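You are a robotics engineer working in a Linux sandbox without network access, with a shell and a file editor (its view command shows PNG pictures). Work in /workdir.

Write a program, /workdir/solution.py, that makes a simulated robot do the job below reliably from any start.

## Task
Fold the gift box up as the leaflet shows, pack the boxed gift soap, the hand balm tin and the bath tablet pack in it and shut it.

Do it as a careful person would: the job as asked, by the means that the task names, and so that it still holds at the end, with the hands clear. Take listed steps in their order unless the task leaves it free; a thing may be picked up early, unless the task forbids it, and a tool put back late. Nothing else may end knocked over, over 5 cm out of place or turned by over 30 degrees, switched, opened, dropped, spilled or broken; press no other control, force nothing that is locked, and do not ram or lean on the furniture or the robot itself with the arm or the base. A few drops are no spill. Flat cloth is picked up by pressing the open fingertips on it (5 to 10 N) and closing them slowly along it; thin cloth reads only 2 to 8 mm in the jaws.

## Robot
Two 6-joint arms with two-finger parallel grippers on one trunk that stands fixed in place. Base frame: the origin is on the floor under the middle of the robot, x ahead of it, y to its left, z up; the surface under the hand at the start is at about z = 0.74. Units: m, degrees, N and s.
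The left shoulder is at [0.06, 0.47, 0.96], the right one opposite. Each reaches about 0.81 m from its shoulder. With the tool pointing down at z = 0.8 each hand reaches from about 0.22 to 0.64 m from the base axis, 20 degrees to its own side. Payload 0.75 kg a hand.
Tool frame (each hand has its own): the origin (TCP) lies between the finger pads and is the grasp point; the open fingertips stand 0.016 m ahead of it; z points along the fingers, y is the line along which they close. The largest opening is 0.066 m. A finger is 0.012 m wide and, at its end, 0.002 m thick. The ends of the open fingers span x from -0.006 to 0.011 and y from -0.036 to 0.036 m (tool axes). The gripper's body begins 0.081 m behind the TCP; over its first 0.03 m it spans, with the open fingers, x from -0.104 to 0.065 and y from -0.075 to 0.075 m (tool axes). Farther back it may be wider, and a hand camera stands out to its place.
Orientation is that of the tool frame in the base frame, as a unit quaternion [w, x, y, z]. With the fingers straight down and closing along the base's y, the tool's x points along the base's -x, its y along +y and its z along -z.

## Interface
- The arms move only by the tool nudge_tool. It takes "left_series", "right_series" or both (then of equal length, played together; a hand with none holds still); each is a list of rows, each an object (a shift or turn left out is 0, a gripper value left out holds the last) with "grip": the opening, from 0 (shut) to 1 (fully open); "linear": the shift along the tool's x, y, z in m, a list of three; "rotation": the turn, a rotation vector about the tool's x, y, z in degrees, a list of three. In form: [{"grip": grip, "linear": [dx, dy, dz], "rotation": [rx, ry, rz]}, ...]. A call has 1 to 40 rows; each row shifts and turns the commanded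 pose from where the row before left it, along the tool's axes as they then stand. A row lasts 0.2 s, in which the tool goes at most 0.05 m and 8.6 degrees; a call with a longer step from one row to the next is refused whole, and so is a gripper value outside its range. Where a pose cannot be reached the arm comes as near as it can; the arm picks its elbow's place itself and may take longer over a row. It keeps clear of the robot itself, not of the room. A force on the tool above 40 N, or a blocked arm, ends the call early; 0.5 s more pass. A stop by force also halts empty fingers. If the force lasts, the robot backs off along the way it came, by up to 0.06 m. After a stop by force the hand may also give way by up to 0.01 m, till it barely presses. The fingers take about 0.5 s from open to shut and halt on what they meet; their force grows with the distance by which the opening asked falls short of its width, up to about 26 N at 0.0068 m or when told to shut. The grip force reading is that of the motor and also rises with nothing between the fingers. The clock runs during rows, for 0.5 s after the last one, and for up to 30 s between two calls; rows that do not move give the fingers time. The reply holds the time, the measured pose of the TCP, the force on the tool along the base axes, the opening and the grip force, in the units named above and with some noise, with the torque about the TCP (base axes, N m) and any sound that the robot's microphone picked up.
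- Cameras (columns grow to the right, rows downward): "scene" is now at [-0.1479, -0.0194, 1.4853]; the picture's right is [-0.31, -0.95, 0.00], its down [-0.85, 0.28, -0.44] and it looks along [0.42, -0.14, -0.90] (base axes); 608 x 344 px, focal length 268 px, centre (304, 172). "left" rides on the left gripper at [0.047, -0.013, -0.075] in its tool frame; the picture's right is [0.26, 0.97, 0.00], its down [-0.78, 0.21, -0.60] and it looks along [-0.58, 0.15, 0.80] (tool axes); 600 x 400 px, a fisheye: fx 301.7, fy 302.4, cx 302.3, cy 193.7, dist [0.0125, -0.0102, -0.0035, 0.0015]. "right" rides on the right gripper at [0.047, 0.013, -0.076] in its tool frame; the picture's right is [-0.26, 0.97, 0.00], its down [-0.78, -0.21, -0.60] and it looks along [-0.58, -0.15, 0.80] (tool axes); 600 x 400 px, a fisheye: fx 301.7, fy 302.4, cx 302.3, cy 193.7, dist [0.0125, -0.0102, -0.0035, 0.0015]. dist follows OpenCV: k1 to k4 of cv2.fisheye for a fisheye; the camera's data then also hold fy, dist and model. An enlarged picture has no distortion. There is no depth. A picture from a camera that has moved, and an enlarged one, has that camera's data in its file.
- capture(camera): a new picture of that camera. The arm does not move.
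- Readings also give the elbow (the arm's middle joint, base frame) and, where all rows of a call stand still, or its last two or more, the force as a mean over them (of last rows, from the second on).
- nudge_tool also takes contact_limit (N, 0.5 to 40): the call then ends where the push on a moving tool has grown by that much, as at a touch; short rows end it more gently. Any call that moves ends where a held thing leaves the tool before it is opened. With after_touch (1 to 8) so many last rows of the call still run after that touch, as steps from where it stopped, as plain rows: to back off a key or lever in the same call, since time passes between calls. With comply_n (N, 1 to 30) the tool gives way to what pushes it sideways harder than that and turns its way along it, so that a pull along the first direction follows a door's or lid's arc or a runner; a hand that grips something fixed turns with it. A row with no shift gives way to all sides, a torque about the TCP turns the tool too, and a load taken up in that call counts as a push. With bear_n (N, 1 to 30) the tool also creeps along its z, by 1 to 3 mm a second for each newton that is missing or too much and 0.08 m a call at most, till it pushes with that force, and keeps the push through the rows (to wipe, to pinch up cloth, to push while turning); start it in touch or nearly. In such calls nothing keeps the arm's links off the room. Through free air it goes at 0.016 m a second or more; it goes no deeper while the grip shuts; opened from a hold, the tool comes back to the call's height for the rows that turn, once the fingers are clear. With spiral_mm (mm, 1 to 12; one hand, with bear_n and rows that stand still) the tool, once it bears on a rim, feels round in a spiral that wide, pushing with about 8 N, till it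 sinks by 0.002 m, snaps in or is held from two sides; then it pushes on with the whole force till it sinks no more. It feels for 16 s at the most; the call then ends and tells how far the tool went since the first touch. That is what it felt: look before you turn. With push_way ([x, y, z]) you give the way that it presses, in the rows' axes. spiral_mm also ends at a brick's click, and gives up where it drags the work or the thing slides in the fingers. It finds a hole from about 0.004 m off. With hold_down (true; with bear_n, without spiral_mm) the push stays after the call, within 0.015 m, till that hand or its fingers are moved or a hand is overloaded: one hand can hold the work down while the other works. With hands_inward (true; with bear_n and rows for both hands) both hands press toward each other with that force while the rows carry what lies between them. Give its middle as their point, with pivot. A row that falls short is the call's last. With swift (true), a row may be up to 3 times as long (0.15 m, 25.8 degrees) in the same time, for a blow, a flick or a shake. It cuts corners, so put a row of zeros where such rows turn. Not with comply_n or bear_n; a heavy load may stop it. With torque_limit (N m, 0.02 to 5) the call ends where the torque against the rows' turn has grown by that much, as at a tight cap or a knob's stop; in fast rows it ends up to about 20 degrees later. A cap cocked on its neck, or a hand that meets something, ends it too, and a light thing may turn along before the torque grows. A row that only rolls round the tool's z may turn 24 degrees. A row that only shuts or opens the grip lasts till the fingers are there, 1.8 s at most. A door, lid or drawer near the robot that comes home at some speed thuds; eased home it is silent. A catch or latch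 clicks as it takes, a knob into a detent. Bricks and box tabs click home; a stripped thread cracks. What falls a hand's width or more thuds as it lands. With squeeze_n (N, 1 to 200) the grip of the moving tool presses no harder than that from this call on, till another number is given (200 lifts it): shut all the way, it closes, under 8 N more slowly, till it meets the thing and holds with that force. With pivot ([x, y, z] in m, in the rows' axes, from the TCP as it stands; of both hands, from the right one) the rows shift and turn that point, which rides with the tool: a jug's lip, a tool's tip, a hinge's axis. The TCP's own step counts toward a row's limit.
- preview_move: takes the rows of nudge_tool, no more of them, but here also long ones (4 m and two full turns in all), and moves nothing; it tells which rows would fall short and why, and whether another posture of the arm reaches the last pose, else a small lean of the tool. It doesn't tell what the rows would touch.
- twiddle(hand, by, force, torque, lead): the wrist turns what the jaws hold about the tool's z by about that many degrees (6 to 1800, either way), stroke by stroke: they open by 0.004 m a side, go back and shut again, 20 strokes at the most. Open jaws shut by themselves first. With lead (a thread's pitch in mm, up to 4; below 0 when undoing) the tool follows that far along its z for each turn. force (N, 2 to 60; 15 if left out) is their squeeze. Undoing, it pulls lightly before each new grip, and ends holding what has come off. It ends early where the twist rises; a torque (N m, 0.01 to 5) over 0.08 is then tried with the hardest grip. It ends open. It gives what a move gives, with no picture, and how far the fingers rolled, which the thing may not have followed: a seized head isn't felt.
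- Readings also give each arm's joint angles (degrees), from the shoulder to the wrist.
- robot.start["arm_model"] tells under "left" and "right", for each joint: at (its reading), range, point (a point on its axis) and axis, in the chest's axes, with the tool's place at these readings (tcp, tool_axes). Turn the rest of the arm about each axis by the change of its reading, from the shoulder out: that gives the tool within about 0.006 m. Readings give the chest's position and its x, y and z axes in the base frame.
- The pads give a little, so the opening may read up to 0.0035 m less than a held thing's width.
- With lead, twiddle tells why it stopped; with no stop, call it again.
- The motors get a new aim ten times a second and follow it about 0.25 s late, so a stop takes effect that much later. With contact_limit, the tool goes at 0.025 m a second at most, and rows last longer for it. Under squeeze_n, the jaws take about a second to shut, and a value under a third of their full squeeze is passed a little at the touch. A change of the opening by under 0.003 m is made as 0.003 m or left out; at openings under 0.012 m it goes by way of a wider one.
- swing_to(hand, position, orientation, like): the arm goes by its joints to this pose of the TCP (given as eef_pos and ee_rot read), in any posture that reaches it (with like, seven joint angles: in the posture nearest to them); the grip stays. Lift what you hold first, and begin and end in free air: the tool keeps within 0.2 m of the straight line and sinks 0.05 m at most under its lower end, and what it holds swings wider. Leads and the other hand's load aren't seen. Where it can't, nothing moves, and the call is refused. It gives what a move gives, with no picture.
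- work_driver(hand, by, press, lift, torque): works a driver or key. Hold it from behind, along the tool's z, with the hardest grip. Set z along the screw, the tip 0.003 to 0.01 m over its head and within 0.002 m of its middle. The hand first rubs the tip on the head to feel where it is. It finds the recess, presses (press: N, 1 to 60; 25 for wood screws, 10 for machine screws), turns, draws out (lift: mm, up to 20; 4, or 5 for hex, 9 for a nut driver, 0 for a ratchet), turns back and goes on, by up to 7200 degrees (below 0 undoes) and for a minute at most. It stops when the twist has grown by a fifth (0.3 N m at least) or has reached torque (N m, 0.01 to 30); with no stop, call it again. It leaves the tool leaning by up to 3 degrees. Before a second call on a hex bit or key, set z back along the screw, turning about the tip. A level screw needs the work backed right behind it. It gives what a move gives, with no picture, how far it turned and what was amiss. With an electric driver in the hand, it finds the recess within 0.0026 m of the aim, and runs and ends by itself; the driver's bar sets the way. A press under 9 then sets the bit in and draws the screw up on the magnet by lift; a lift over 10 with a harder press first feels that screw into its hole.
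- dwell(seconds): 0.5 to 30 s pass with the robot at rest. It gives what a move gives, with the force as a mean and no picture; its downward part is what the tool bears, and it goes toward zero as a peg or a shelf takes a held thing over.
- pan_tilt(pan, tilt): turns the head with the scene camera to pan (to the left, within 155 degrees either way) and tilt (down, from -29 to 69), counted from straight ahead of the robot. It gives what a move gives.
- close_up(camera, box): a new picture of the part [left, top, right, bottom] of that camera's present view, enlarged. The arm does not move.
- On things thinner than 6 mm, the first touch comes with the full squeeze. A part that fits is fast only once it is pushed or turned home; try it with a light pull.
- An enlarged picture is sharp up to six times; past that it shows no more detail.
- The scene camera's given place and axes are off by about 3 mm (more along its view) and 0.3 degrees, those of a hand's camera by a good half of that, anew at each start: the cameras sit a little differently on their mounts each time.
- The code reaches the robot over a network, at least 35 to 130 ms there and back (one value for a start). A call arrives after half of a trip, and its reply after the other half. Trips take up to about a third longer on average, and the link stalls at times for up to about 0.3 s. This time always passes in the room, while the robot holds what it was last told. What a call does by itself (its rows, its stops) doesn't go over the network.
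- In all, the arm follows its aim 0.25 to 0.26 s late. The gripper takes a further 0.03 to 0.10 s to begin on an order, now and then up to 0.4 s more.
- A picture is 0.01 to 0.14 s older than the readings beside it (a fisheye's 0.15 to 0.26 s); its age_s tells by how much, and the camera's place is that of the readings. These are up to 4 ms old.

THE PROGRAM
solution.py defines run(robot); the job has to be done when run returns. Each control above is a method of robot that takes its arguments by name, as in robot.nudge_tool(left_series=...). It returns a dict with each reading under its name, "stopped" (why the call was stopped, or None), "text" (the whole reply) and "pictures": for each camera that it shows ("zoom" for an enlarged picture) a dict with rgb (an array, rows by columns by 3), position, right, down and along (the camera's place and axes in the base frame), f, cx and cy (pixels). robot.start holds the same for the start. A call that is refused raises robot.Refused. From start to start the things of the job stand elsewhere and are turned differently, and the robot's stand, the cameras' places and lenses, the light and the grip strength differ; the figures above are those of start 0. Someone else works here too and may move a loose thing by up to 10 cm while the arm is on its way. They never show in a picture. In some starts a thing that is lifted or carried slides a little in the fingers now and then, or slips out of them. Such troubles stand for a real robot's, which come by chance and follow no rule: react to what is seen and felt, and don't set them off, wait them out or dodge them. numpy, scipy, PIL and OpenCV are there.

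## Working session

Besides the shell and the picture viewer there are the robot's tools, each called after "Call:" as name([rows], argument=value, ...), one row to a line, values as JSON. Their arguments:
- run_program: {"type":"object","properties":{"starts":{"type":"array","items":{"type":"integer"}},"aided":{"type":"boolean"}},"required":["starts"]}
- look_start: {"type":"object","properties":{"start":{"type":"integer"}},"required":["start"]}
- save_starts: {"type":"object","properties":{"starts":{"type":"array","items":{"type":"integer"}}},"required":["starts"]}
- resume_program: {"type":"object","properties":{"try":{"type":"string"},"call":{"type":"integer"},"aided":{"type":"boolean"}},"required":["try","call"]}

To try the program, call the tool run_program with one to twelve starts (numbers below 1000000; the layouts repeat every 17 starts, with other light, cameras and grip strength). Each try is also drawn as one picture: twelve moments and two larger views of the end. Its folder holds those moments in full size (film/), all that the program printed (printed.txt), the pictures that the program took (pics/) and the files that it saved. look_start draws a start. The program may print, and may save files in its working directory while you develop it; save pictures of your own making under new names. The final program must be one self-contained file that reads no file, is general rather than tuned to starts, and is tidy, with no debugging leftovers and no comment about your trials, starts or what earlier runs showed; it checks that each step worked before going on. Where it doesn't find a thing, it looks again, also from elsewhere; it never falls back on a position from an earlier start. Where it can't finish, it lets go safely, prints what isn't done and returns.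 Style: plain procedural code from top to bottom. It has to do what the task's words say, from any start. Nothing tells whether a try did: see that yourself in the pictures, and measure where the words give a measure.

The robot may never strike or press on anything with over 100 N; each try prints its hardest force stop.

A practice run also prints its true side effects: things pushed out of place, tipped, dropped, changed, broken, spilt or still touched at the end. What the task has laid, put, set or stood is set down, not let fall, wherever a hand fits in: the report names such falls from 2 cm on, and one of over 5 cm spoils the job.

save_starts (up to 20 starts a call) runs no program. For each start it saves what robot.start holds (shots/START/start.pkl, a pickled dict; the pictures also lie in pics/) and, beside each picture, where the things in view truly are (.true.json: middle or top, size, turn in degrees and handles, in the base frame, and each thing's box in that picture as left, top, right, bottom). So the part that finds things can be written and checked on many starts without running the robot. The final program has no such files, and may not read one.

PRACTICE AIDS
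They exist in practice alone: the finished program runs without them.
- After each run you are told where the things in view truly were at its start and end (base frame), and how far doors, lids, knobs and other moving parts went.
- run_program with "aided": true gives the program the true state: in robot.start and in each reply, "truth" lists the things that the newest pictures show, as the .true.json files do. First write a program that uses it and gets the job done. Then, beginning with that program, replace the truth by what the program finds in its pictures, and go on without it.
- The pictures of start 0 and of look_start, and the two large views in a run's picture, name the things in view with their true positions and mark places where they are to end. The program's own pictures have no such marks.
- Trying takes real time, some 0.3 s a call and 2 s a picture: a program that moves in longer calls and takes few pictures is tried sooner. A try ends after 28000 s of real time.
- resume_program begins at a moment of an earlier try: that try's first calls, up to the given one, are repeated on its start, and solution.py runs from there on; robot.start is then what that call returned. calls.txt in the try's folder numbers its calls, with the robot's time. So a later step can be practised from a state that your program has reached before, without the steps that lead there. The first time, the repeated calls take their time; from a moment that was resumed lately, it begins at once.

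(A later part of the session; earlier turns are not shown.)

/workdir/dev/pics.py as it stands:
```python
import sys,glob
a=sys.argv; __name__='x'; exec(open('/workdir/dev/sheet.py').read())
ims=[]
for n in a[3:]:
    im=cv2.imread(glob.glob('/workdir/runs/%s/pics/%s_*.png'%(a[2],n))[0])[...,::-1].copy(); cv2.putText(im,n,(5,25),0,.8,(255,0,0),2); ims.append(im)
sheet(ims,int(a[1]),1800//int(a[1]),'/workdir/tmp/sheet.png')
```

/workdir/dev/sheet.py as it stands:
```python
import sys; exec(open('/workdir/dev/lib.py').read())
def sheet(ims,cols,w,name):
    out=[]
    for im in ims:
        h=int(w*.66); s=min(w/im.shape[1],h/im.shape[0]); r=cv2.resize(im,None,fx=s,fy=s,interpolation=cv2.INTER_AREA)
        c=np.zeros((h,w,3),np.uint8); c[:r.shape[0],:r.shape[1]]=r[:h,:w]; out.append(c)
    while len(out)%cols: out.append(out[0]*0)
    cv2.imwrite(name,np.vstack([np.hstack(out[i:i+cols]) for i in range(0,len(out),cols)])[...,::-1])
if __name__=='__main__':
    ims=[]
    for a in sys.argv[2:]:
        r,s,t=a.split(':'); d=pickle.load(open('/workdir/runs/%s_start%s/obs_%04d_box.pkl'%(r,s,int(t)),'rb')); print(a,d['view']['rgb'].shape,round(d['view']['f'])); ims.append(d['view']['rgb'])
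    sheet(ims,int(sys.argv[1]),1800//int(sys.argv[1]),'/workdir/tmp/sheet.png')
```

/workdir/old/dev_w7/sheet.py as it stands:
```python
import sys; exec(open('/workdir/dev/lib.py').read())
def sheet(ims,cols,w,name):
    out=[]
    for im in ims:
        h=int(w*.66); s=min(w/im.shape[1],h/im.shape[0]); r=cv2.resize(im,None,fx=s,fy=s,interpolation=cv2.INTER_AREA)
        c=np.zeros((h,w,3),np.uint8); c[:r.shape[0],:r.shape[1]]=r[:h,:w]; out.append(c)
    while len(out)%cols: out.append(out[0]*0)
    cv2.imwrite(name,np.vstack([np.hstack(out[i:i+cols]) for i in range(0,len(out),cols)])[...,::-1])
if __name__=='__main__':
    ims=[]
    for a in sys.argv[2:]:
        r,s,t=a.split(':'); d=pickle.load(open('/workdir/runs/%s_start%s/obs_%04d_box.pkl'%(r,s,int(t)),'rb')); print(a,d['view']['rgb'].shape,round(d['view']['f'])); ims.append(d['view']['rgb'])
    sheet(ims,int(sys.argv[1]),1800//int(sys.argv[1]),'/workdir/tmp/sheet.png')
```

```bash
cd /workdir && ls runs/082_start1000; ls runs/082_start1000/pics | tr '\n' ' '; echo; sed -n 1,5p runs/082_start1000/calls.txt | cut -c1-200
```

```text
calls.txt
film
film.png
pics
printed.txt
solution.py
000_left.json 000_left.png 000_right.json 000_right.png 000_scene.json 000_scene.png 005_scene.json 005_scene.png 006_zoom.json 006_zoom.png 009_left.json 009_left.png 013_left.json 013_left.png 016_left.json 016_left.png 020_left.json 020_left.png 025_right.json 025_right.png 028_right.json 028_right.png 032_right.json 032_right.png 035_right.json 035_right.png 038_zoom.json 038_zoom.png 040_scene.json 040_scene.png 041_zoom.json 041_zoom.png 046_right.json 046_right.png 062_zoom.json 062_zoom.png 063_zoom.json 063_zoom.png 068_right.json 068_right.png 088_zoom.json 088_zoom.png 089_zoom.json 089_zoom.png 094_left.json 094_left.png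 113_zoom.json 113_zoom.png 114_zoom.json 114_zoom.png 119_right.json 119_right.png 130_zoom.json 130_zoom.png 131_zoom.json 131_zoom.png 136_right.json 136_right.png 154_zoom.json 154_zoom.png 155_zoom.json 155_zoom.png 156_zoom.json 156_zoom.png 161_zoom.json 161_zoom.png 167_zoom.json 167_zoom.png 168_zoom.json 168_zoom.png 173_zoom.json 173_zoom.png 177_zoom.json 177_zoom.png 185_zoom.json 185_zoom.png 190_zoom.json 190_zoom.png 218_zoom.json 218_zoom.png 222_zoom.json 222_zoom.png 226_zoom.json 226_zoom.png 231_zoom.json 231_zoom.png 240_zoom.json 240_zoom.png 244_zoom.json 244_zoom.png 261_zoom.json 261_zoom.png 264_zoom.json 264_zoom.png 269_zoom.json 269_zoom.png 273_zoom.json 273_zoom.png 285_zoom.json 285_zoom.png 289_zoom.json 289_zoom.png 298_zoom.json 298_zoom.png 301_zoom.json 301_zoom.png 306_zoom.json 306_zoom.png 310_zoom.json 310_zoom.png 318_zoom.json 318_zoom.png 319_zoom.json 319_zoom.png 323_zoom.json 323_zoom.png 327_zoom.json 327_zoom.png 343_zoom.json 343_zoom.png 347_zoom.json 347_zoom.png 356_zoom.json 356_zoom.png 359_zoom.json 359_zoom.png 364_zoom.json 364_zoom.png 368_zoom.json 368_zoom.png 375_zoom.json 375_zoom.png 379_zoom.json 379_zoom.png 388_zoom.json 388_zoom.png 396_zoom.json 396_zoom.png 399_zoom.json 399_zoom.png 403_zoom.json 403_zoom.png 407_zoom.json 407_zoom.png 416_zoom.json 416_zoom.png 420_zoom.json 420_zoom.png 429_zoom.json 429_zoom.png 436_zoom.json 436_zoom.png 442_zoom.json 442_zoom.png 453_zoom.json 453_zoom.png 468_zoom.json 468_zoom.png 479_zoom.json 479_zoom.png 482_zoom.json 482_zoom.png 485_zoom.json 485_zoom.png 494_zoom.json 494_zoom.png 498_zoom.json 498_zoom.png 513_zoom.json 513_zoom.png 516_zoom.json 516_zoom.png 519_zoom.json 519_zoom.png 527_zoom.json 527_zoom.png 531_zoom.json 531_zoom.png 542_zoom.json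 542_zoom.png 545_zoom.json 545_zoom.png 548_zoom.json 548_zoom.png 559_zoom.json 559_zoom.png 563_zoom.json 563_zoom.png 573_zoom.json 573_zoom.png 576_zoom.json 576_zoom.png 579_zoom.json 579_zoom.png 588_zoom.json 588_zoom.png 592_zoom.json 592_zoom.png 602_zoom.json 602_zoom.png 605_zoom.json 605_zoom.png 608_zoom.json 608_zoom.png 616_zoom.json 616_zoom.png 620_zoom.json 620_zoom.png 629_zoom.json 629_zoom.png 640_zoom.json 640_zoom.png 643_zoom.json 643_zoom.png 646_zoom.json 646_zoom.png 654_zoom.json 654_zoom.png 657_zoom.json 657_zoom.png 664_zoom.json 664_zoom.png 665_zoom.json 665_zoom.png 670_right.json 670_right.png 675_zoom.json 675_zoom.png 684_zoom.json 684_zoom.png 685_zoom.json 685_zoom.png 689_right.json 689_right.png 699_zoom.json 699_zoom.png 700_zoom.json 700_zoom.png 704_right.json 704_right.png 713_zoom.json 713_zoom.png 722_zoom.json 722_zoom.png 723_zoom.json 723_zoom.png 727_right.json 727_right.png 732_zoom.json 732_zoom.png 741_zoom.json 741_zoom.png 742_zoom.json 742_zoom.png 745_zoom.json 745_zoom.png 756_zoom.json 756_zoom.png 773_zoom.json 773_zoom.png 
1 1.6 s swing_to
2 4.5 s swing_to
3 5.7 s pan_tilt
4 5.8 s capture
5 6.6 s close_up
```

```bash
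cd /workdir && python3 dev/pics.py 4 082_start1000 089 094 113 114 119 130 131 136 && cp tmp/sheet.png tmp/s1.png; python3 dev/pics.py 4 082_start1000 513 516 519 527 531 542 545 548 && cp tmp/sheet.png tmp/s2.png; python3 dev/pics.py 4 082_start1000 684 685 689 699 700 704 713 722 && cp tmp/sheet.png tmp/s3.png; sed -n 85,115p runs/082_start1000/calls.txt | cut -c1-160; sed -n 618,645p runs/082_start1000/calls.txt | cut -c1-160
```

```text
85 106.7 s nudge_tool
86 108.9 s nudge_tool
87 109.7 s nudge_tool
88 110.5 s nudge_tool
89 111.3 s nudge_tool
90 112.3 s nudge_tool
91 113.6 s nudge_tool
92 115.2 s nudge_tool
93 117.5 s swing_to
94 117.6 s close_up
95 118.0 s close_up
96 121.1 s swing_to
97 122.5 s nudge_tool
98 123.6 s dwell
99 123.7 s capture
100 125.0 s nudge_tool
101 125.8 s nudge_tool
102 126.6 s nudge_tool
103 127.8 s nudge_tool
104 132.7 s nudge_tool
105 134.3 s nudge_tool
106 135.9 s nudge_tool
107 138.2 s swing_to
108 138.3 s close_up
109 138.5 s close_up
110 141.2 s swing_to
111 142.7 s nudge_tool
112 143.8 s dwell
113 143.9 s capture
114 145.2 s nudge_tool
115 146.0 s nudge_tool
618 1084.7 s nudge_tool
619 1085.5 s nudge_tool
620 1087.5 s nudge_tool
621 1088.8 s nudge_tool
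622 1090.4 s nudge_tool
623 1092.6 s swing_to
624 1092.8 s close_up
625 1093.1 s close_up
626 1096.5 s swing_to
627 1097.9 s nudge_tool
628 1099.0 s dwell
629 1099.2 s capture
630 1100.2 s nudge_tool
631 1101.1 s nudge_tool
632 1102.3 s nudge_tool
633 1105.3 s nudge_tool
634 1108.3 s nudge_tool
635 1109.9 s dwell
636 1111.2 s nudge_tool
637 1112.4 s nudge_tool
638 1114.2 s swing_to
639 1114.3 s close_up
640 1114.6 s close_up
641 1117.9 s swing_to
642 1119.3 s nudge_tool
643 1120.5 s dwell
644 1120.6 s capture
645 1121.7 s nudge_tool
```

```bash
cd /workdir && sed -n 520,1010p solution.py
```

```text
    light, green = sample(view['light'], ray), sample(view['green'], ray)
    with np.errstate(invalid='ignore'):
        rise = green[:, 16:] - green[:, :-16]
        good = (rise > 0.07) & (light[:, :-16] > np.log(60)) & (light[:, 16:] > np.log(35))
        good &= light[:, :-16] > light[:, 16:] - 0.05
    drop = np.exp(light[:, 6:-10]) - np.exp(light[:, 10:-6])
    score = np.where(good, rise if reach > 6 else drop, 0)
    peak = np.clip(score.argmax(1), 1, score.shape[1] - 2)
    rows = np.arange(len(peak))
    before, top, after = (score[rows, peak + d] for d in (-1, 0, 1))
    fine = np.clip((after - before) / np.maximum(2 * (2 * top - before - after), 1e-6), -0.5, 0.5)
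    found = np.flatnonzero((top > 0) & (before > 0) & (after > 0))
    return found, (pixels + across * (steps[8:-8][peak] + 0.5 * fine)[:, None])[found], across[found]


def least_misfit(misfit, start, spread, centre, softness):
    """Robust Gauss-Newton fit of values that are known beforehand to within their spread of the centre."""
    x = np.array(start, float)
    for _ in range(3):
        r = misfit(x)
        slope = np.stack([(misfit(x + 1e-3 * spread * e) - r) / 1e-3 for e in np.eye(len(x))], 1)
        for _ in range(3):
            weight = 1 / (softness ** 2 + r ** 2)
            normal = slope.T @ (slope * weight[:, None]) + np.eye(len(x))
            step = np.linalg.solve(normal, -slope.T @ (weight * r) - (x - centre) / spread)
            x, r = x + step * spread, r + slope @ step
    return x, r


def calibrate(views, reaches):
    """Fit the blank's place, the joints' zero errors and the cameras' seats to the views; returns matches per view."""
    cameras = list(MOUNT)

    def unpack(x):
        return x[:3], {c: x[3 + 6 * i:9 + 6 * i] for i, c in enumerate(cameras)}, {'left': x[21:27], 'right': x[27:]}

    def misfit(x):
        place, mounts, offsets = unpack(x)
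        parts = []
        for view, (found, pixels, across) in zip(views, matches):
            pose = camera_pose(view, offsets.get(view['camera']), mounts[view['camera']])
            parts.append(np.sum((project(view, rim_points(*place, RIM[found]), pose) - pixels) * across, 1))
        return np.concatenate(parts)

    spread = np.concatenate([[0.05, 0.05, 10], *(MOUNT_SPREAD[c] for c in cameras), OFFSET_SPREAD, OFFSET_SPREAD])
    for reach in reaches:
        place = [BOX['x'], BOX['y'], BOX['yaw']]
        matches = [match_rim(view, place, reach) for view in views]
        x = np.concatenate([place, *MOUNT.values(), *(ARM[hand]['offset'] for hand in HANDS)])
        x, r = least_misfit(misfit, x, spread, np.r_[place, np.zeros(30)], max(2.0, reach / 3))
        place, mounts, offsets = unpack(x)
        BOX.update(x=place[0], y=place[1], yaw=place[2])
        MOUNT.update(mounts)
        for hand in HANDS:
            ARM[hand]['offset'] = offsets[hand]
    ends = np.cumsum([len(found) for found, _, _ in matches])[:-1]
    return [int(np.sum(np.abs(part) < 1.5)) for part in np.split(r, ends)]


# ---------------------------------------------------------------- getting ready
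def posture(lean_x, lean_y, roll, yaw=0.0):
    """Tool axes: the wrist leans toward +x and +y by these degrees; at roll 0 the jaws close along y."""
    z = -unit([np.tan(np.radians(lean_x)), np.tan(np.radians(lean_y)), 1])
    y = unit(np.cross(z, rz(roll) @ -EX))
    return rz(yaw) @ np.c_[np.cross(y, z), y, z]


PARK = {hand: (np.array([0.29, -0.45 * MIRROR[hand], 0.98]), posture(0, 0, 0)) for hand in HANDS}


def measure_blank(robot):
    """Look at the flat blank with all cameras and calibrate on it; returns whether all the views agree."""
    def overview():
        return zoom(robot, rim_points(BOX['x'], BOX['y'], BOX['yaw'], RIM))

    views = [overview()]
    calibrate(views, [25, 12, 5, 3])
    y = BOX['y']
    stations = {'left': [(0.33, y + 0.15, 0.92, -10, 25, -100), (0.34, y - 0.02, 0.90, 0, 25, 0),
                         (0.35, y - 0.02, 0.92, 0, 0, 80), (0.33, y + 0.08, 0.87, 10, 10, -50)],
                'right': [(0.33, min(y - 0.12, 0.06), 0.92, -15, -30, 100),
                          (0.33, min(y - 0.1, 0.03), 0.92, -10, -20, 10),
                          (0.33, min(y - 0.1, -0.02), 0.90, 0, -5, 60),
                          (0.34, min(y - 0.04, 0.09), 0.88, -20, -35, 45)]}
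    for hand in HANDS:
        for *tip, lean_x, lean_y, roll in stations[hand]:
            swing(robot, hand, np.array(tip), posture(lean_x, lean_y, roll))
            views.append(look(robot, hand))
        swing(robot, hand, *PARK[hand])
    matches = calibrate(views + [overview()], [50, 40, 25, 12, 5, 3, 3])
    return min(matches[0], matches[-1]) > 100 and min(sum(matches[1:5]), sum(matches[5:9])) > 200 and min(matches) > 15


def survey(robot):
    """Find the blank, the gifts and the free table, and learn the errors of the arms and cameras."""
    for hand in HANDS:
        swing(robot, hand, *PARK[hand])
    for pan in (8, 8, 25, -10):
        turn_head(robot, pan)
        if find_blank(SCENE['view']) > 0.4 and measure_blank(robot):
            turn_head(robot)
            find_gifts(robot)
            return map_room(SCENE['view'])
    raise Trouble('the flat gift box cannot be made out')


# ---------------------------------------------------------------- finding the gifts
GIFT_SIZES = {'soap': (75, 48, 22), 'tin': (48, 48, 20), 'tablets': (85, 36, 20)}    # mm, in the order of packing
GIFT_AREA = ((0.21, -0.44), (0.70, 0.20))
GIFTS = {}
FINE = 0.001


def gift_rim(name):
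    """Points on the four sides of a gift's top (of the tin: its label), in mm, and their outward directions."""
    k = np.linspace(-0.85, 0.85, 12)
    if name == 'tin':
        outward = np.array([np.c_[cos_sin(90 * side + 45 * k)] for side in range(4)])
        return 21.5 * outward, outward
    half = np.array(GIFT_SIZES[name][:2]) / 2
    outward = np.array([np.tile(np.round(cos_sin(90 * side)), (len(k), 1)) for side in range(4)])
    return (outward + outward[..., ::-1] * k[:, None]) * half, outward


def gift_likeness(name, light, green, warm, table, boxed):
    """How much each spot has this gift's colours, from 0 to 1. The tablets are as green as the table, so outside the
    box only their print counts."""
    def rising(value, low, high):
        return np.clip((value - low) / (high - low), 0, 1)

    light, green, warm = light - table[0], green - table[1], warm - table[2]
    lit = rising(light, -1.1, -0.8)
    if name == 'soap':
        return lit * rising(-green - 0.5 * warm, 0.2, 0.28)
    if name == 'tin':
        return lit * rising(warm, 0.33, 0.5) * rising(-green, 0.08, 0.14)
    ink = rising(cv2.morphologyEx(light, cv2.MORPH_BLACKHAT, np.ones((7, 7), np.uint8)), 0.08, 0.2)
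    return cv2.dilate(np.maximum(ink, boxed) * lit * rising(green, -0.08, -0.03), np.ones((3, 3), np.uint8))


def fit_gift(name, colours, likeness, start):
    """Lay the gift's outline on the edges near this cell of the maps: (score, x, y, yaw)."""
    rim, outward = gift_rim(name)
    best = (0, *start, 0)
    for reach, step, yaws in ((21, 3, np.arange(0, 180, 5)), (3, 1, np.arange(-5, 5.1, 1))):
        shifts = np.mgrid[-reach:reach + 1:step, -reach:reach + 1:step].reshape(2, -1).T + best[1:3]
        tried = []
        for yaw in [0] if name == 'tin' else best[3] + yaws:
            def read(image, points):
                cells = np.round(shifts[:, None, None] + points @ rz(yaw)[:2, :2].T).astype(int)
                return image[np.clip(cells[..., 1], 0, len(image) - 1), np.clip(cells[..., 0], 0, image.shape[1] - 1)]

            width = 1 + step / 2
            contrast = (read(colours, rim - width * outward) - read(colours, rim + width * outward)).mean(2)
            sides = np.sqrt(np.minimum(np.linalg.norm(contrast, axis=2), 1.2))
            inside = np.mean([read(likeness, rim * k).mean((1, 2)) for k in (0.25, 0.5, 0.75)], axis=0)
            score = (sides.mean(1) + sides.min(1)) / 2 * np.minimum(1, inside / 0.35)
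            tried.append((score.max(), *shifts[score.argmax()], yaw))
        best = max(tried)
    return best


def find_gift(view, name, low, high, floor=0.0):
    """Look for a gift between these corners of the table: (score, place of its top's middle, yaw)."""
    x, y = np.meshgrid(*(np.arange(a, b, FINE) for a, b in zip(low, high)))
    top = TABLE + (floor + GIFT_SIZES[name][2]) / 1000
    points = np.dstack([x, y, np.full_like(x, top)])
    boxed = (np.abs((points - at(0, 0, 0)) @ rz(BOX['yaw'])).max(2) < 0.074) & (BOX['inner'] > 80)
    pixels, table = project(view, points), view_table(view)
    maps = [np.nan_to_num(sample(view[key], pixels), nan=fill) for key, fill in zip(('light', 'green', 'warm'), table)]
    likeness = gift_likeness(name, *maps, table, boxed).astype(np.float32)
    colours = np.dstack(maps) * [1, 2, 1]
    heat, found = cv2.GaussianBlur(likeness, (0, 0), 12), []
    for _ in range(3):
        _, peak, _, cell = cv2.minMaxLoc(heat)
        score, i, j, yaw = fit_gift(name, colours, likeness, cell)
        found.append((score * min(1, peak / 0.4), np.array([low[0] + i * FINE, low[1] + j * FINE, top]), float(yaw)))
        cv2.circle(heat, cell, 35, 0, -1)
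    return max(found, key=lambda hit: hit[0])


def gift_views(robot):
    """Ever more looks for the gifts, with the corners of what each covers: all at once, closer with the head turned
    to either side, and from the right hand's camera above the box."""
    def between(low, high):
        return zoom(robot, [(x, y, TABLE) for x in (low[0], high[0]) for y in (low[1], high[1])], 0), low, high

    yield between(*GIFT_AREA)
    for pan, y in ((-10, -0.3), (-30, -0.55), (10, -0.05), (30, 0.2)):
        turn_head(robot, pan)
        looked = between((0.2, y), (0.78, y + 0.35))
        turn_head(robot)
        yield looked
    for x in (0.28, 0.42):
        swing(robot, 'right', np.array([x, -0.06, 0.97]), posture(0, -20, 0))
        view = look(robot, 'right')
        swing(robot, 'right', *PARK['right'])
        yield view, (x - 0.16, -0.25), (x + 0.16, 0.15)


def find_gifts(robot):
    missing = list(GIFT_SIZES)
    for looks, (view, low, high) in enumerate(gift_views(robot)):
        for name in list(missing):
            score, place, yaw = find_gift(view, name, low, high)
            packed = BOX['inner'] > 80 and np.abs(in_box(place)[:2]).max() < 80
            if packed:
                _, place, yaw = find_gift(view, name, place[:2] - 0.07, place[:2] + 0.07, CARD)
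            if score > (0.4 if looks else 0.25):
                GIFTS.setdefault(name, {'misses': 0}).update(name=name, place=place, yaw=yaw, packed=packed)
                missing.remove(name)
        if not missing:
            return
    raise Trouble('the %s cannot be found' % missing[0])


def sight_gift(robot, hand, gift):
    """Look at a gift with the camera of the hand that is above it; returns whether it is still there."""
    score, place, yaw = find_gift(look(robot, hand), gift['name'], gift['place'][:2] - 0.08, gift['place'][:2] + 0.08,
                                  CARD * gift['packed'])
    off = np.linalg.norm(place - gift['place'])
    if score > 0.55 and off < 0.03:
        gift.update(place=place, yaw=gift['yaw'] + (yaw - gift['yaw'] + 90) % 180 - 90)
        return True
    return score > 0.15 and off < 0.012


def gift_distance(gift, points):
    """mm from a gift's outline to each point, seen from above."""
    local = np.abs(1000 * (points - gift['place']) @ rz(gift['yaw']))[:, :2]
    if gift['name'] == 'tin':
        return np.linalg.norm(local, axis=1) - 24
    beyond = local - np.array(GIFT_SIZES[gift['name']][:2]) / 2
    return np.linalg.norm(np.maximum(beyond, 0), axis=1) + np.minimum(beyond.max(1), 0)


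def loose_gifts():
    return [gift for gift in GIFTS.values() if not gift['packed']]


# ---------------------------------------------------------------- hand poses, in box-frame terms
OPENING, TIP_EDGE = 66.0, (-1.5, 10.3)    # mm: the jaws' widest gap, and a fingertip's two corners along the tool's x
OWN = {'left': 1.0, 'right': -1.0}        # each hand's own side along y
OTHER = {'left': 'right', 'right': 'left'}
NO_PUSH = np.zeros(3)
SIDES = {1: 'right', -1: 'left'}

# Where a flat panel is caught: a point on its hinge, the ways out to its edge and along it, its length, which way
# round the hand is, the nip in N and how far the hand tilts once the panel stands.
EDGES = {'right': dict(hinge=np.array([86.5, 45, 0]), out=EX, along=EY, length=52.8, flip=-1, nip=12, upright=32),
         'left': dict(hinge=np.array([-86.5, 55, 0]), out=-EX, along=-EY, length=52.8, flip=1, nip=8.5, upright=3),
         'front': dict(hinge=np.array([-55, -81.6, 0]), out=-EY, along=EX, length=113.4, flip=-1, nip=5, upright=0),
         'back': dict(hinge=np.array([-20, 81.6, 0]), out=EY, along=EX, length=251.4, flip=1, nip=5, upright=32)}

# Where the card is held down while the other hand works: hand, x, y, lean and opening.
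HOLDS = {'right': ('right', -30, -30, 30, 50), 'left': ('right', 40, -58, 30, 36),
         'front ear': ('left', 0, 108, 20, 66), 'back ear': ('right', 0, -112, 20, 66),
         'front': ('left', 30, 15, 25, 40), 'lid': ('right', 0, -15, 24, 66)}
SLIDING = {'left': 'front ear', 'right': 'back ear'}


def placed(point, axes, opening, push=NO_PUSH, finger=NO_PUSH, corner=NO_PUSH):
    """The pose that puts the fingertips at a point: between them, or with the pad of the finger that lies toward
    `finger`; with the tip's middle, or with its corner that lies toward `corner`."""
    across = np.sign(axes[:, 1] @ finger) * (opening / 2 + 0.5)
    along = np.mean(TIP_EDGE) + np.sign(axes[:, 0] @ corner) * np.ptp(TIP_EDGE) / 2
    spin = rz(BOX['yaw'])
    return pose(at(*(point - across * axes[:, 1] - along * axes[:, 0])), spin @ axes, opening / OPENING, spin @ push)


def holding(spot, height=2, force=0.0):
    hand, x, y, lean, opening = HOLDS[spot]
    axes = posture(0, lean * OWN[hand], 90 * OWN[hand])
    return placed(np.array([x, y, height]), axes, opening, -force * EZ, corner=OWN[hand] * EY)


def edge_axes(edge, tilt, twist):
    z = -unit(edge['out'] * np.tan(np.radians(8)) + edge['along'] * np.tan(np.radians(tilt)) + EZ)
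    y = unit(np.cross(edge['along'], z)) * edge['flip']
    return turn(np.cross(edge['along'], edge['out']), twist) @ np.c_[np.cross(y, z), y, z]


def catching(edge, gap, height, push=NO_PUSH, tilt=-3, twist=14):
    """One corner of a fingertip beside a flat panel's edge."""
    height += np.ptp(TIP_EDGE) * max(0, cos_sin(tilt)[1])
    point = edge['hinge'] + edge['out'] * (edge['length'] + gap) + EZ * height
    return placed(point, edge_axes(edge, tilt, twist), OPENING, push, edge['out'], -edge['along'])


def carrying(edge, angle, nip=0.0, bend=0.0, depth=9.0):
    """That finger under the panel's end, with the panel at this angle."""
    c, s = cos_sin(angle)
    radial, normal = c * edge['out'] + s * EZ, c * EZ - s * edge['out']
    point = edge['hinge'] + 1.5 * EZ + edge['length'] * radial - 1.5 * normal + 10 * edge['along']
    point -= depth * (EZ if angle < 90 else radial)
    axes = edge_axes(edge, np.interp(angle, [20, 70], [32, edge['upright']]), 0)
    return placed(point, axes, OPENING, bend * normal - nip * radial, edge['out'], edge['along'])


def forking(s, e, angle, opening, force=0.0, height=None, back=1.5):
    """The jaws on both sides of an ear of side s (front e = -1, back e = 1) that stands at this angle."""
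    def ways(a):
        c, n = cos_sin(a)
        return np.array([-s * n, e * c, 0]), np.array([-s * c, -e * n, 0])

    radial, normal = ways(angle)
    z = -unit(EZ - normal * np.tan(np.radians(8)))
    x = unit(np.cross(np.cross(z, ways(max(angle, 2))[0]), z)) * s
    point = np.array([s * 88, e * 78.2, height or np.interp(angle, [45, 110], [13, 32])]) + 45 * radial - back * normal
    return placed(point, np.c_[x, np.cross(z, x), z], opening, force * normal, finger=-normal)


def squaring(s, x, z, force=0.0):
    """A finger outside a side wall."""
    return placed(np.array([s * x, 30, z]), posture(6 * s, 0, -90), 40, -s * force * EX, finger=s * EX)


def astride(y, z, lean, opening, push=NO_PUSH, finger=EY):
    """The jaws across the front wall, over a tab."""
    return placed(np.array([-45, y, z]), posture(0, -lean, 0), opening, push, finger=finger)


def towing(z, opening):
    """The jaws on both faces of the finished front wall."""
    return placed(np.array([0, -78, z]), posture(0, 0, 0), opening)


def rolling(angle):
    """A finger on the inner wall, which points into the box at this angle above the level."""
    c, s = cos_sin(angle)
    y, z = -75 + 34 * c - 2 * s, 54 + 34 * s + 2 * c
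    lean = np.interp(angle, [-70, -15], [0, 25])
    return astride(y, z, lean, 50 if angle > 0 else (y + 84.5) / cos_sin(lean)[0], 4 * np.array([0, s, -c]))


def rolling_upright(angle):
    """The same, while the other finger presses the front wall against the ears."""
    c, s = cos_sin(angle)
    y, z = -75 + 34 * c - 2 * s, 54 + 34 * s + 2 * c
    lean = np.interp(angle, [-45, -10], [0, 18])
    return astride(y, z, lean, (y + 84.5) / cos_sin(lean)[0], np.array([0, 3, -4 * c]))


def on_front(x, y, z, lean, opening, force=0.0):
    """Both fingertips on top of the front wall."""
    return placed(np.array([x, y, z]), posture(0, -lean, -90), opening, -force * EZ)


def lid_ways(angle):
    """Along and square to a panel of the lid that points up from the table by this angle."""
    c, s = cos_sin(angle)
    return np.array([0, c, s]), np.array([0, -s, c])


def lid_hinge(back):
    return np.array([0, 81.6, 1.5]) + 52.9 * lid_ways(back)[0]


def lid_slope():
    return BOX['back'] + BOX['lid']


def scooping(angle, lean, depth, opening, pull=0.0):
    """A finger under the end of the straight lid."""
    radial, normal = lid_ways(angle)
    axes = posture(0, lean, 0)
    point = np.array([-10, 81.6, 1.5]) + 251 * radial - 1.5 * normal + depth * axes[:, 2]
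    return placed(point, axes, opening, pull * radial, finger=EY)


def on_wing(s, angle, opening, back=0.0):
    """The jaws on both faces of a wing that stands at this angle."""
    along, inward = lid_ways(lid_slope())
    c, n = cos_sin(angle)
    radial, normal = s * c * EX + n * inward, c * inward - s * n * EX
    z = -unit(along + radial * np.tan(np.radians(np.interp(angle, [10, 90], [0, 35]))))
    point = lid_hinge(BOX['back']) + 82.1 * s * EX + 114 * along + 30 * radial - back * z
    return placed(point, np.c_[np.cross(-normal, z), -normal, z], opening)


def crimping(s, angle, slack=0.0, aside=0.0, below=0.0, back=0.0):
    """One fingertip behind the lid and the other outside a wing that stands at this angle."""
    along, inward = lid_ways(lid_slope())
    c, n = cos_sin(angle)
    hinge = lid_hinge(BOX['back']) + (82.1 + aside) * s * EX + (115 + back) * along - below * inward
    lower = hinge - 30 * s * EX - 1.5 * inward
    upper = hinge + 30 * (s * c * EX + n * inward) + 1.5 * (s * n * EX - c * inward)
    y = s * unit(lower - upper)
    z = -unit(along + np.cross(y, along) * np.interp(angle, [90, 160], [0.2, 0]))
    return placed((upper + lower) / 2, np.c_[np.cross(y, z), y, z], min(np.linalg.norm(upper - lower) + slack, OPENING))


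def on_flap(slope, angle, opening, back=0.0):
    """The jaws on both faces of the flap, with the lid at this slope."""
    radial, normal = lid_ways(slope + angle)
    point = lid_hinge(slope - BOX['lid']) + 153.5 * lid_ways(slope)[0] + (20 + back) * radial
    return placed(point, np.c_[-EX, -normal, -radial], opening)


def behind_lid(slope, gap=0.0, force=0.0, out=132, lean=0):
    """Both fingertips on the outside of the lid, so far out from its hinge."""
    along, inward = lid_ways(slope)
    point = lid_hinge(min(slope - max(BOX['lid'], 0), 89)) + out * along - (1.5 + gap) * inward
    axes = posture(0, lean + np.interp(slope, [26, 90, 135, 180], [70, 18, 12, 14]), -90)
    return placed(point, axes, 50, force * inward, corner=inward + 0.01 * EY)


def behind_box(gap, z=42, force=0.0):
    return placed(np.array([0, 84.5 + gap, z]), posture(0, 30, -90), 50, -force * EY, corner=-EY)


def tucking(slope, flap, force=0.0, back=0.0, down=30, weight=0.5):
    """One fingertip on the lid and the other so far down its flap."""
    along, inward = lid_ways(slope)
    radial, normal = lid_ways(slope + flap)
    corner = lid_hinge(88) + 153.5 * along
    upper, lower = corner - 18 * along - 1.5 * inward, corner + down * radial - 1.5 * normal
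    y = unit(upper - lower)
    z = np.cross(-EX, y)
    return placed((upper + lower) / 2 - back * z, np.c_[-EX, y, z], np.linalg.norm(upper - lower) - 1,
                  force * normal + weight * inward * (back == 0))


def on_lid(y, z, lean, force=0.0):
    return placed(np.array([0, y, z]), posture(0, -lean, 0), 46, -force * EZ, finger=EY)


# ---------------------------------------------------------------- room to work in
PLATFORM_X, PLATFORM_Z = 0.165, 0.833
HAND_BODY = np.array([(x, y * side, z) for side in (1, -1) for x, y, z in (
    (4, 38, 0), (4, 60, -70), (-30, 75, -90), (32, 75, -90), (-30, 75, -127), (32, 75, -127), (65, 28, -85),
    (65, 28, -108), (-115, 23, -105), (-115, 23, -155), (32, 32, -235), (-32, 32, -235))]) / 1000
FINGERS = np.array([(4 + (7 + 0.27 * up) * x, (38 + 0.4 * up) * y, -up) for up in range(0, 90, 11)
                    for x in (1, -1) for y in (1, -1)]) / 1000
ROOM = {}
STRETCHED = 38.0    # degrees: the elbow's angle at the end of the useful reach
ROOMY = 22.0    # mm or degrees: more leeway than this is no better


def to_grid(points):
    return (np.asarray(points)[..., :2] - [GRID_X[0, 0], GRID_Y[0, 0]]) / GRID


def map_room(view):
    """How far each place is from the end of the bare table, and from things that stand on it."""
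    light, green, _ = from_above(view, TABLE)
    with np.errstate(invalid='ignore'):
        bare = (green > table_colour(light, green)[1] - 0.1).astype(np.uint8)
    ours = np.zeros_like(bare)
    for corners in panel_corners(BOX).values():
        cv2.fillPoly(ours, [np.round(to_grid(corners)).astype(np.int32)], 1)
    for gift in GIFTS.values():
        cv2.circle(ours, np.round(to_grid(gift['place'] + [0.008, 0, 0])).astype(int).tolist(), 26, 1, -1)
    ours = cv2.dilate(ours, np.ones((5, 5), np.uint8)) * (np.nan_to_num(light) > table_colour(light, green)[0] - 1)
    bare = cv2.morphologyEx(bare | ours, cv2.MORPH_CLOSE, np.ones((5, 5), np.uint8))
    for name, free in (('table', bare), ('things', bare | (GRID_X < 0.35))):
        ROOM[name] = 1000 * GRID * (cv2.distanceTransform(free, cv2.DIST_L2, 5)
                                    - cv2.distanceTransform(1 - free, cv2.DIST_L2, 5))


def room_at(name, points):
    i, j = np.clip(np.round(to_grid(points)).astype(int), 0, np.array(GRID_X.shape[::-1]) - 1).T
    return ROOM[name][j, i]


def clearance(points):
    """mm between these points and the platform or what stands on the table; the leaflet leans back."""
    platform = np.hypot(np.maximum(points[:, 0] - PLATFORM_X, 0), np.maximum(points[:, 2] - PLATFORM_Z, 0))
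    return min(1000 * platform.min(), (room_at('things', points) + 400 * (points[:, 2] - TABLE)).min())


def leeway(hand, tip, axes, *_):
    """How far a pose is from the arm's limits (degrees) and from what is around (mm)."""
    q = inverse(hand, tip, axes)
    if q is None:
        return -100.0
    return min((q - LOW).min(), (HIGH - q).min(), q[2] - STRETCHED, clearance(tip + HAND_BODY @ axes.T) - 8)


def riding(hand, *poses):
    """Poses of a hand as they stand to the box."""
    return [(hand, in_box(tip), rz(-BOX['yaw']) @ axes) for tip, axes, *_ in poses]


def box_place():
    return np.array([BOX['x'], BOX['y'], BOX['yaw']])


def box_leeway(place, poses, enough=-np.inf):
    """The least leeway of poses that ride with the box, were it at this place."""
    spin, middle, least = rz(place[2]), np.array([place[0], place[1], TABLE]), ROOMY
```

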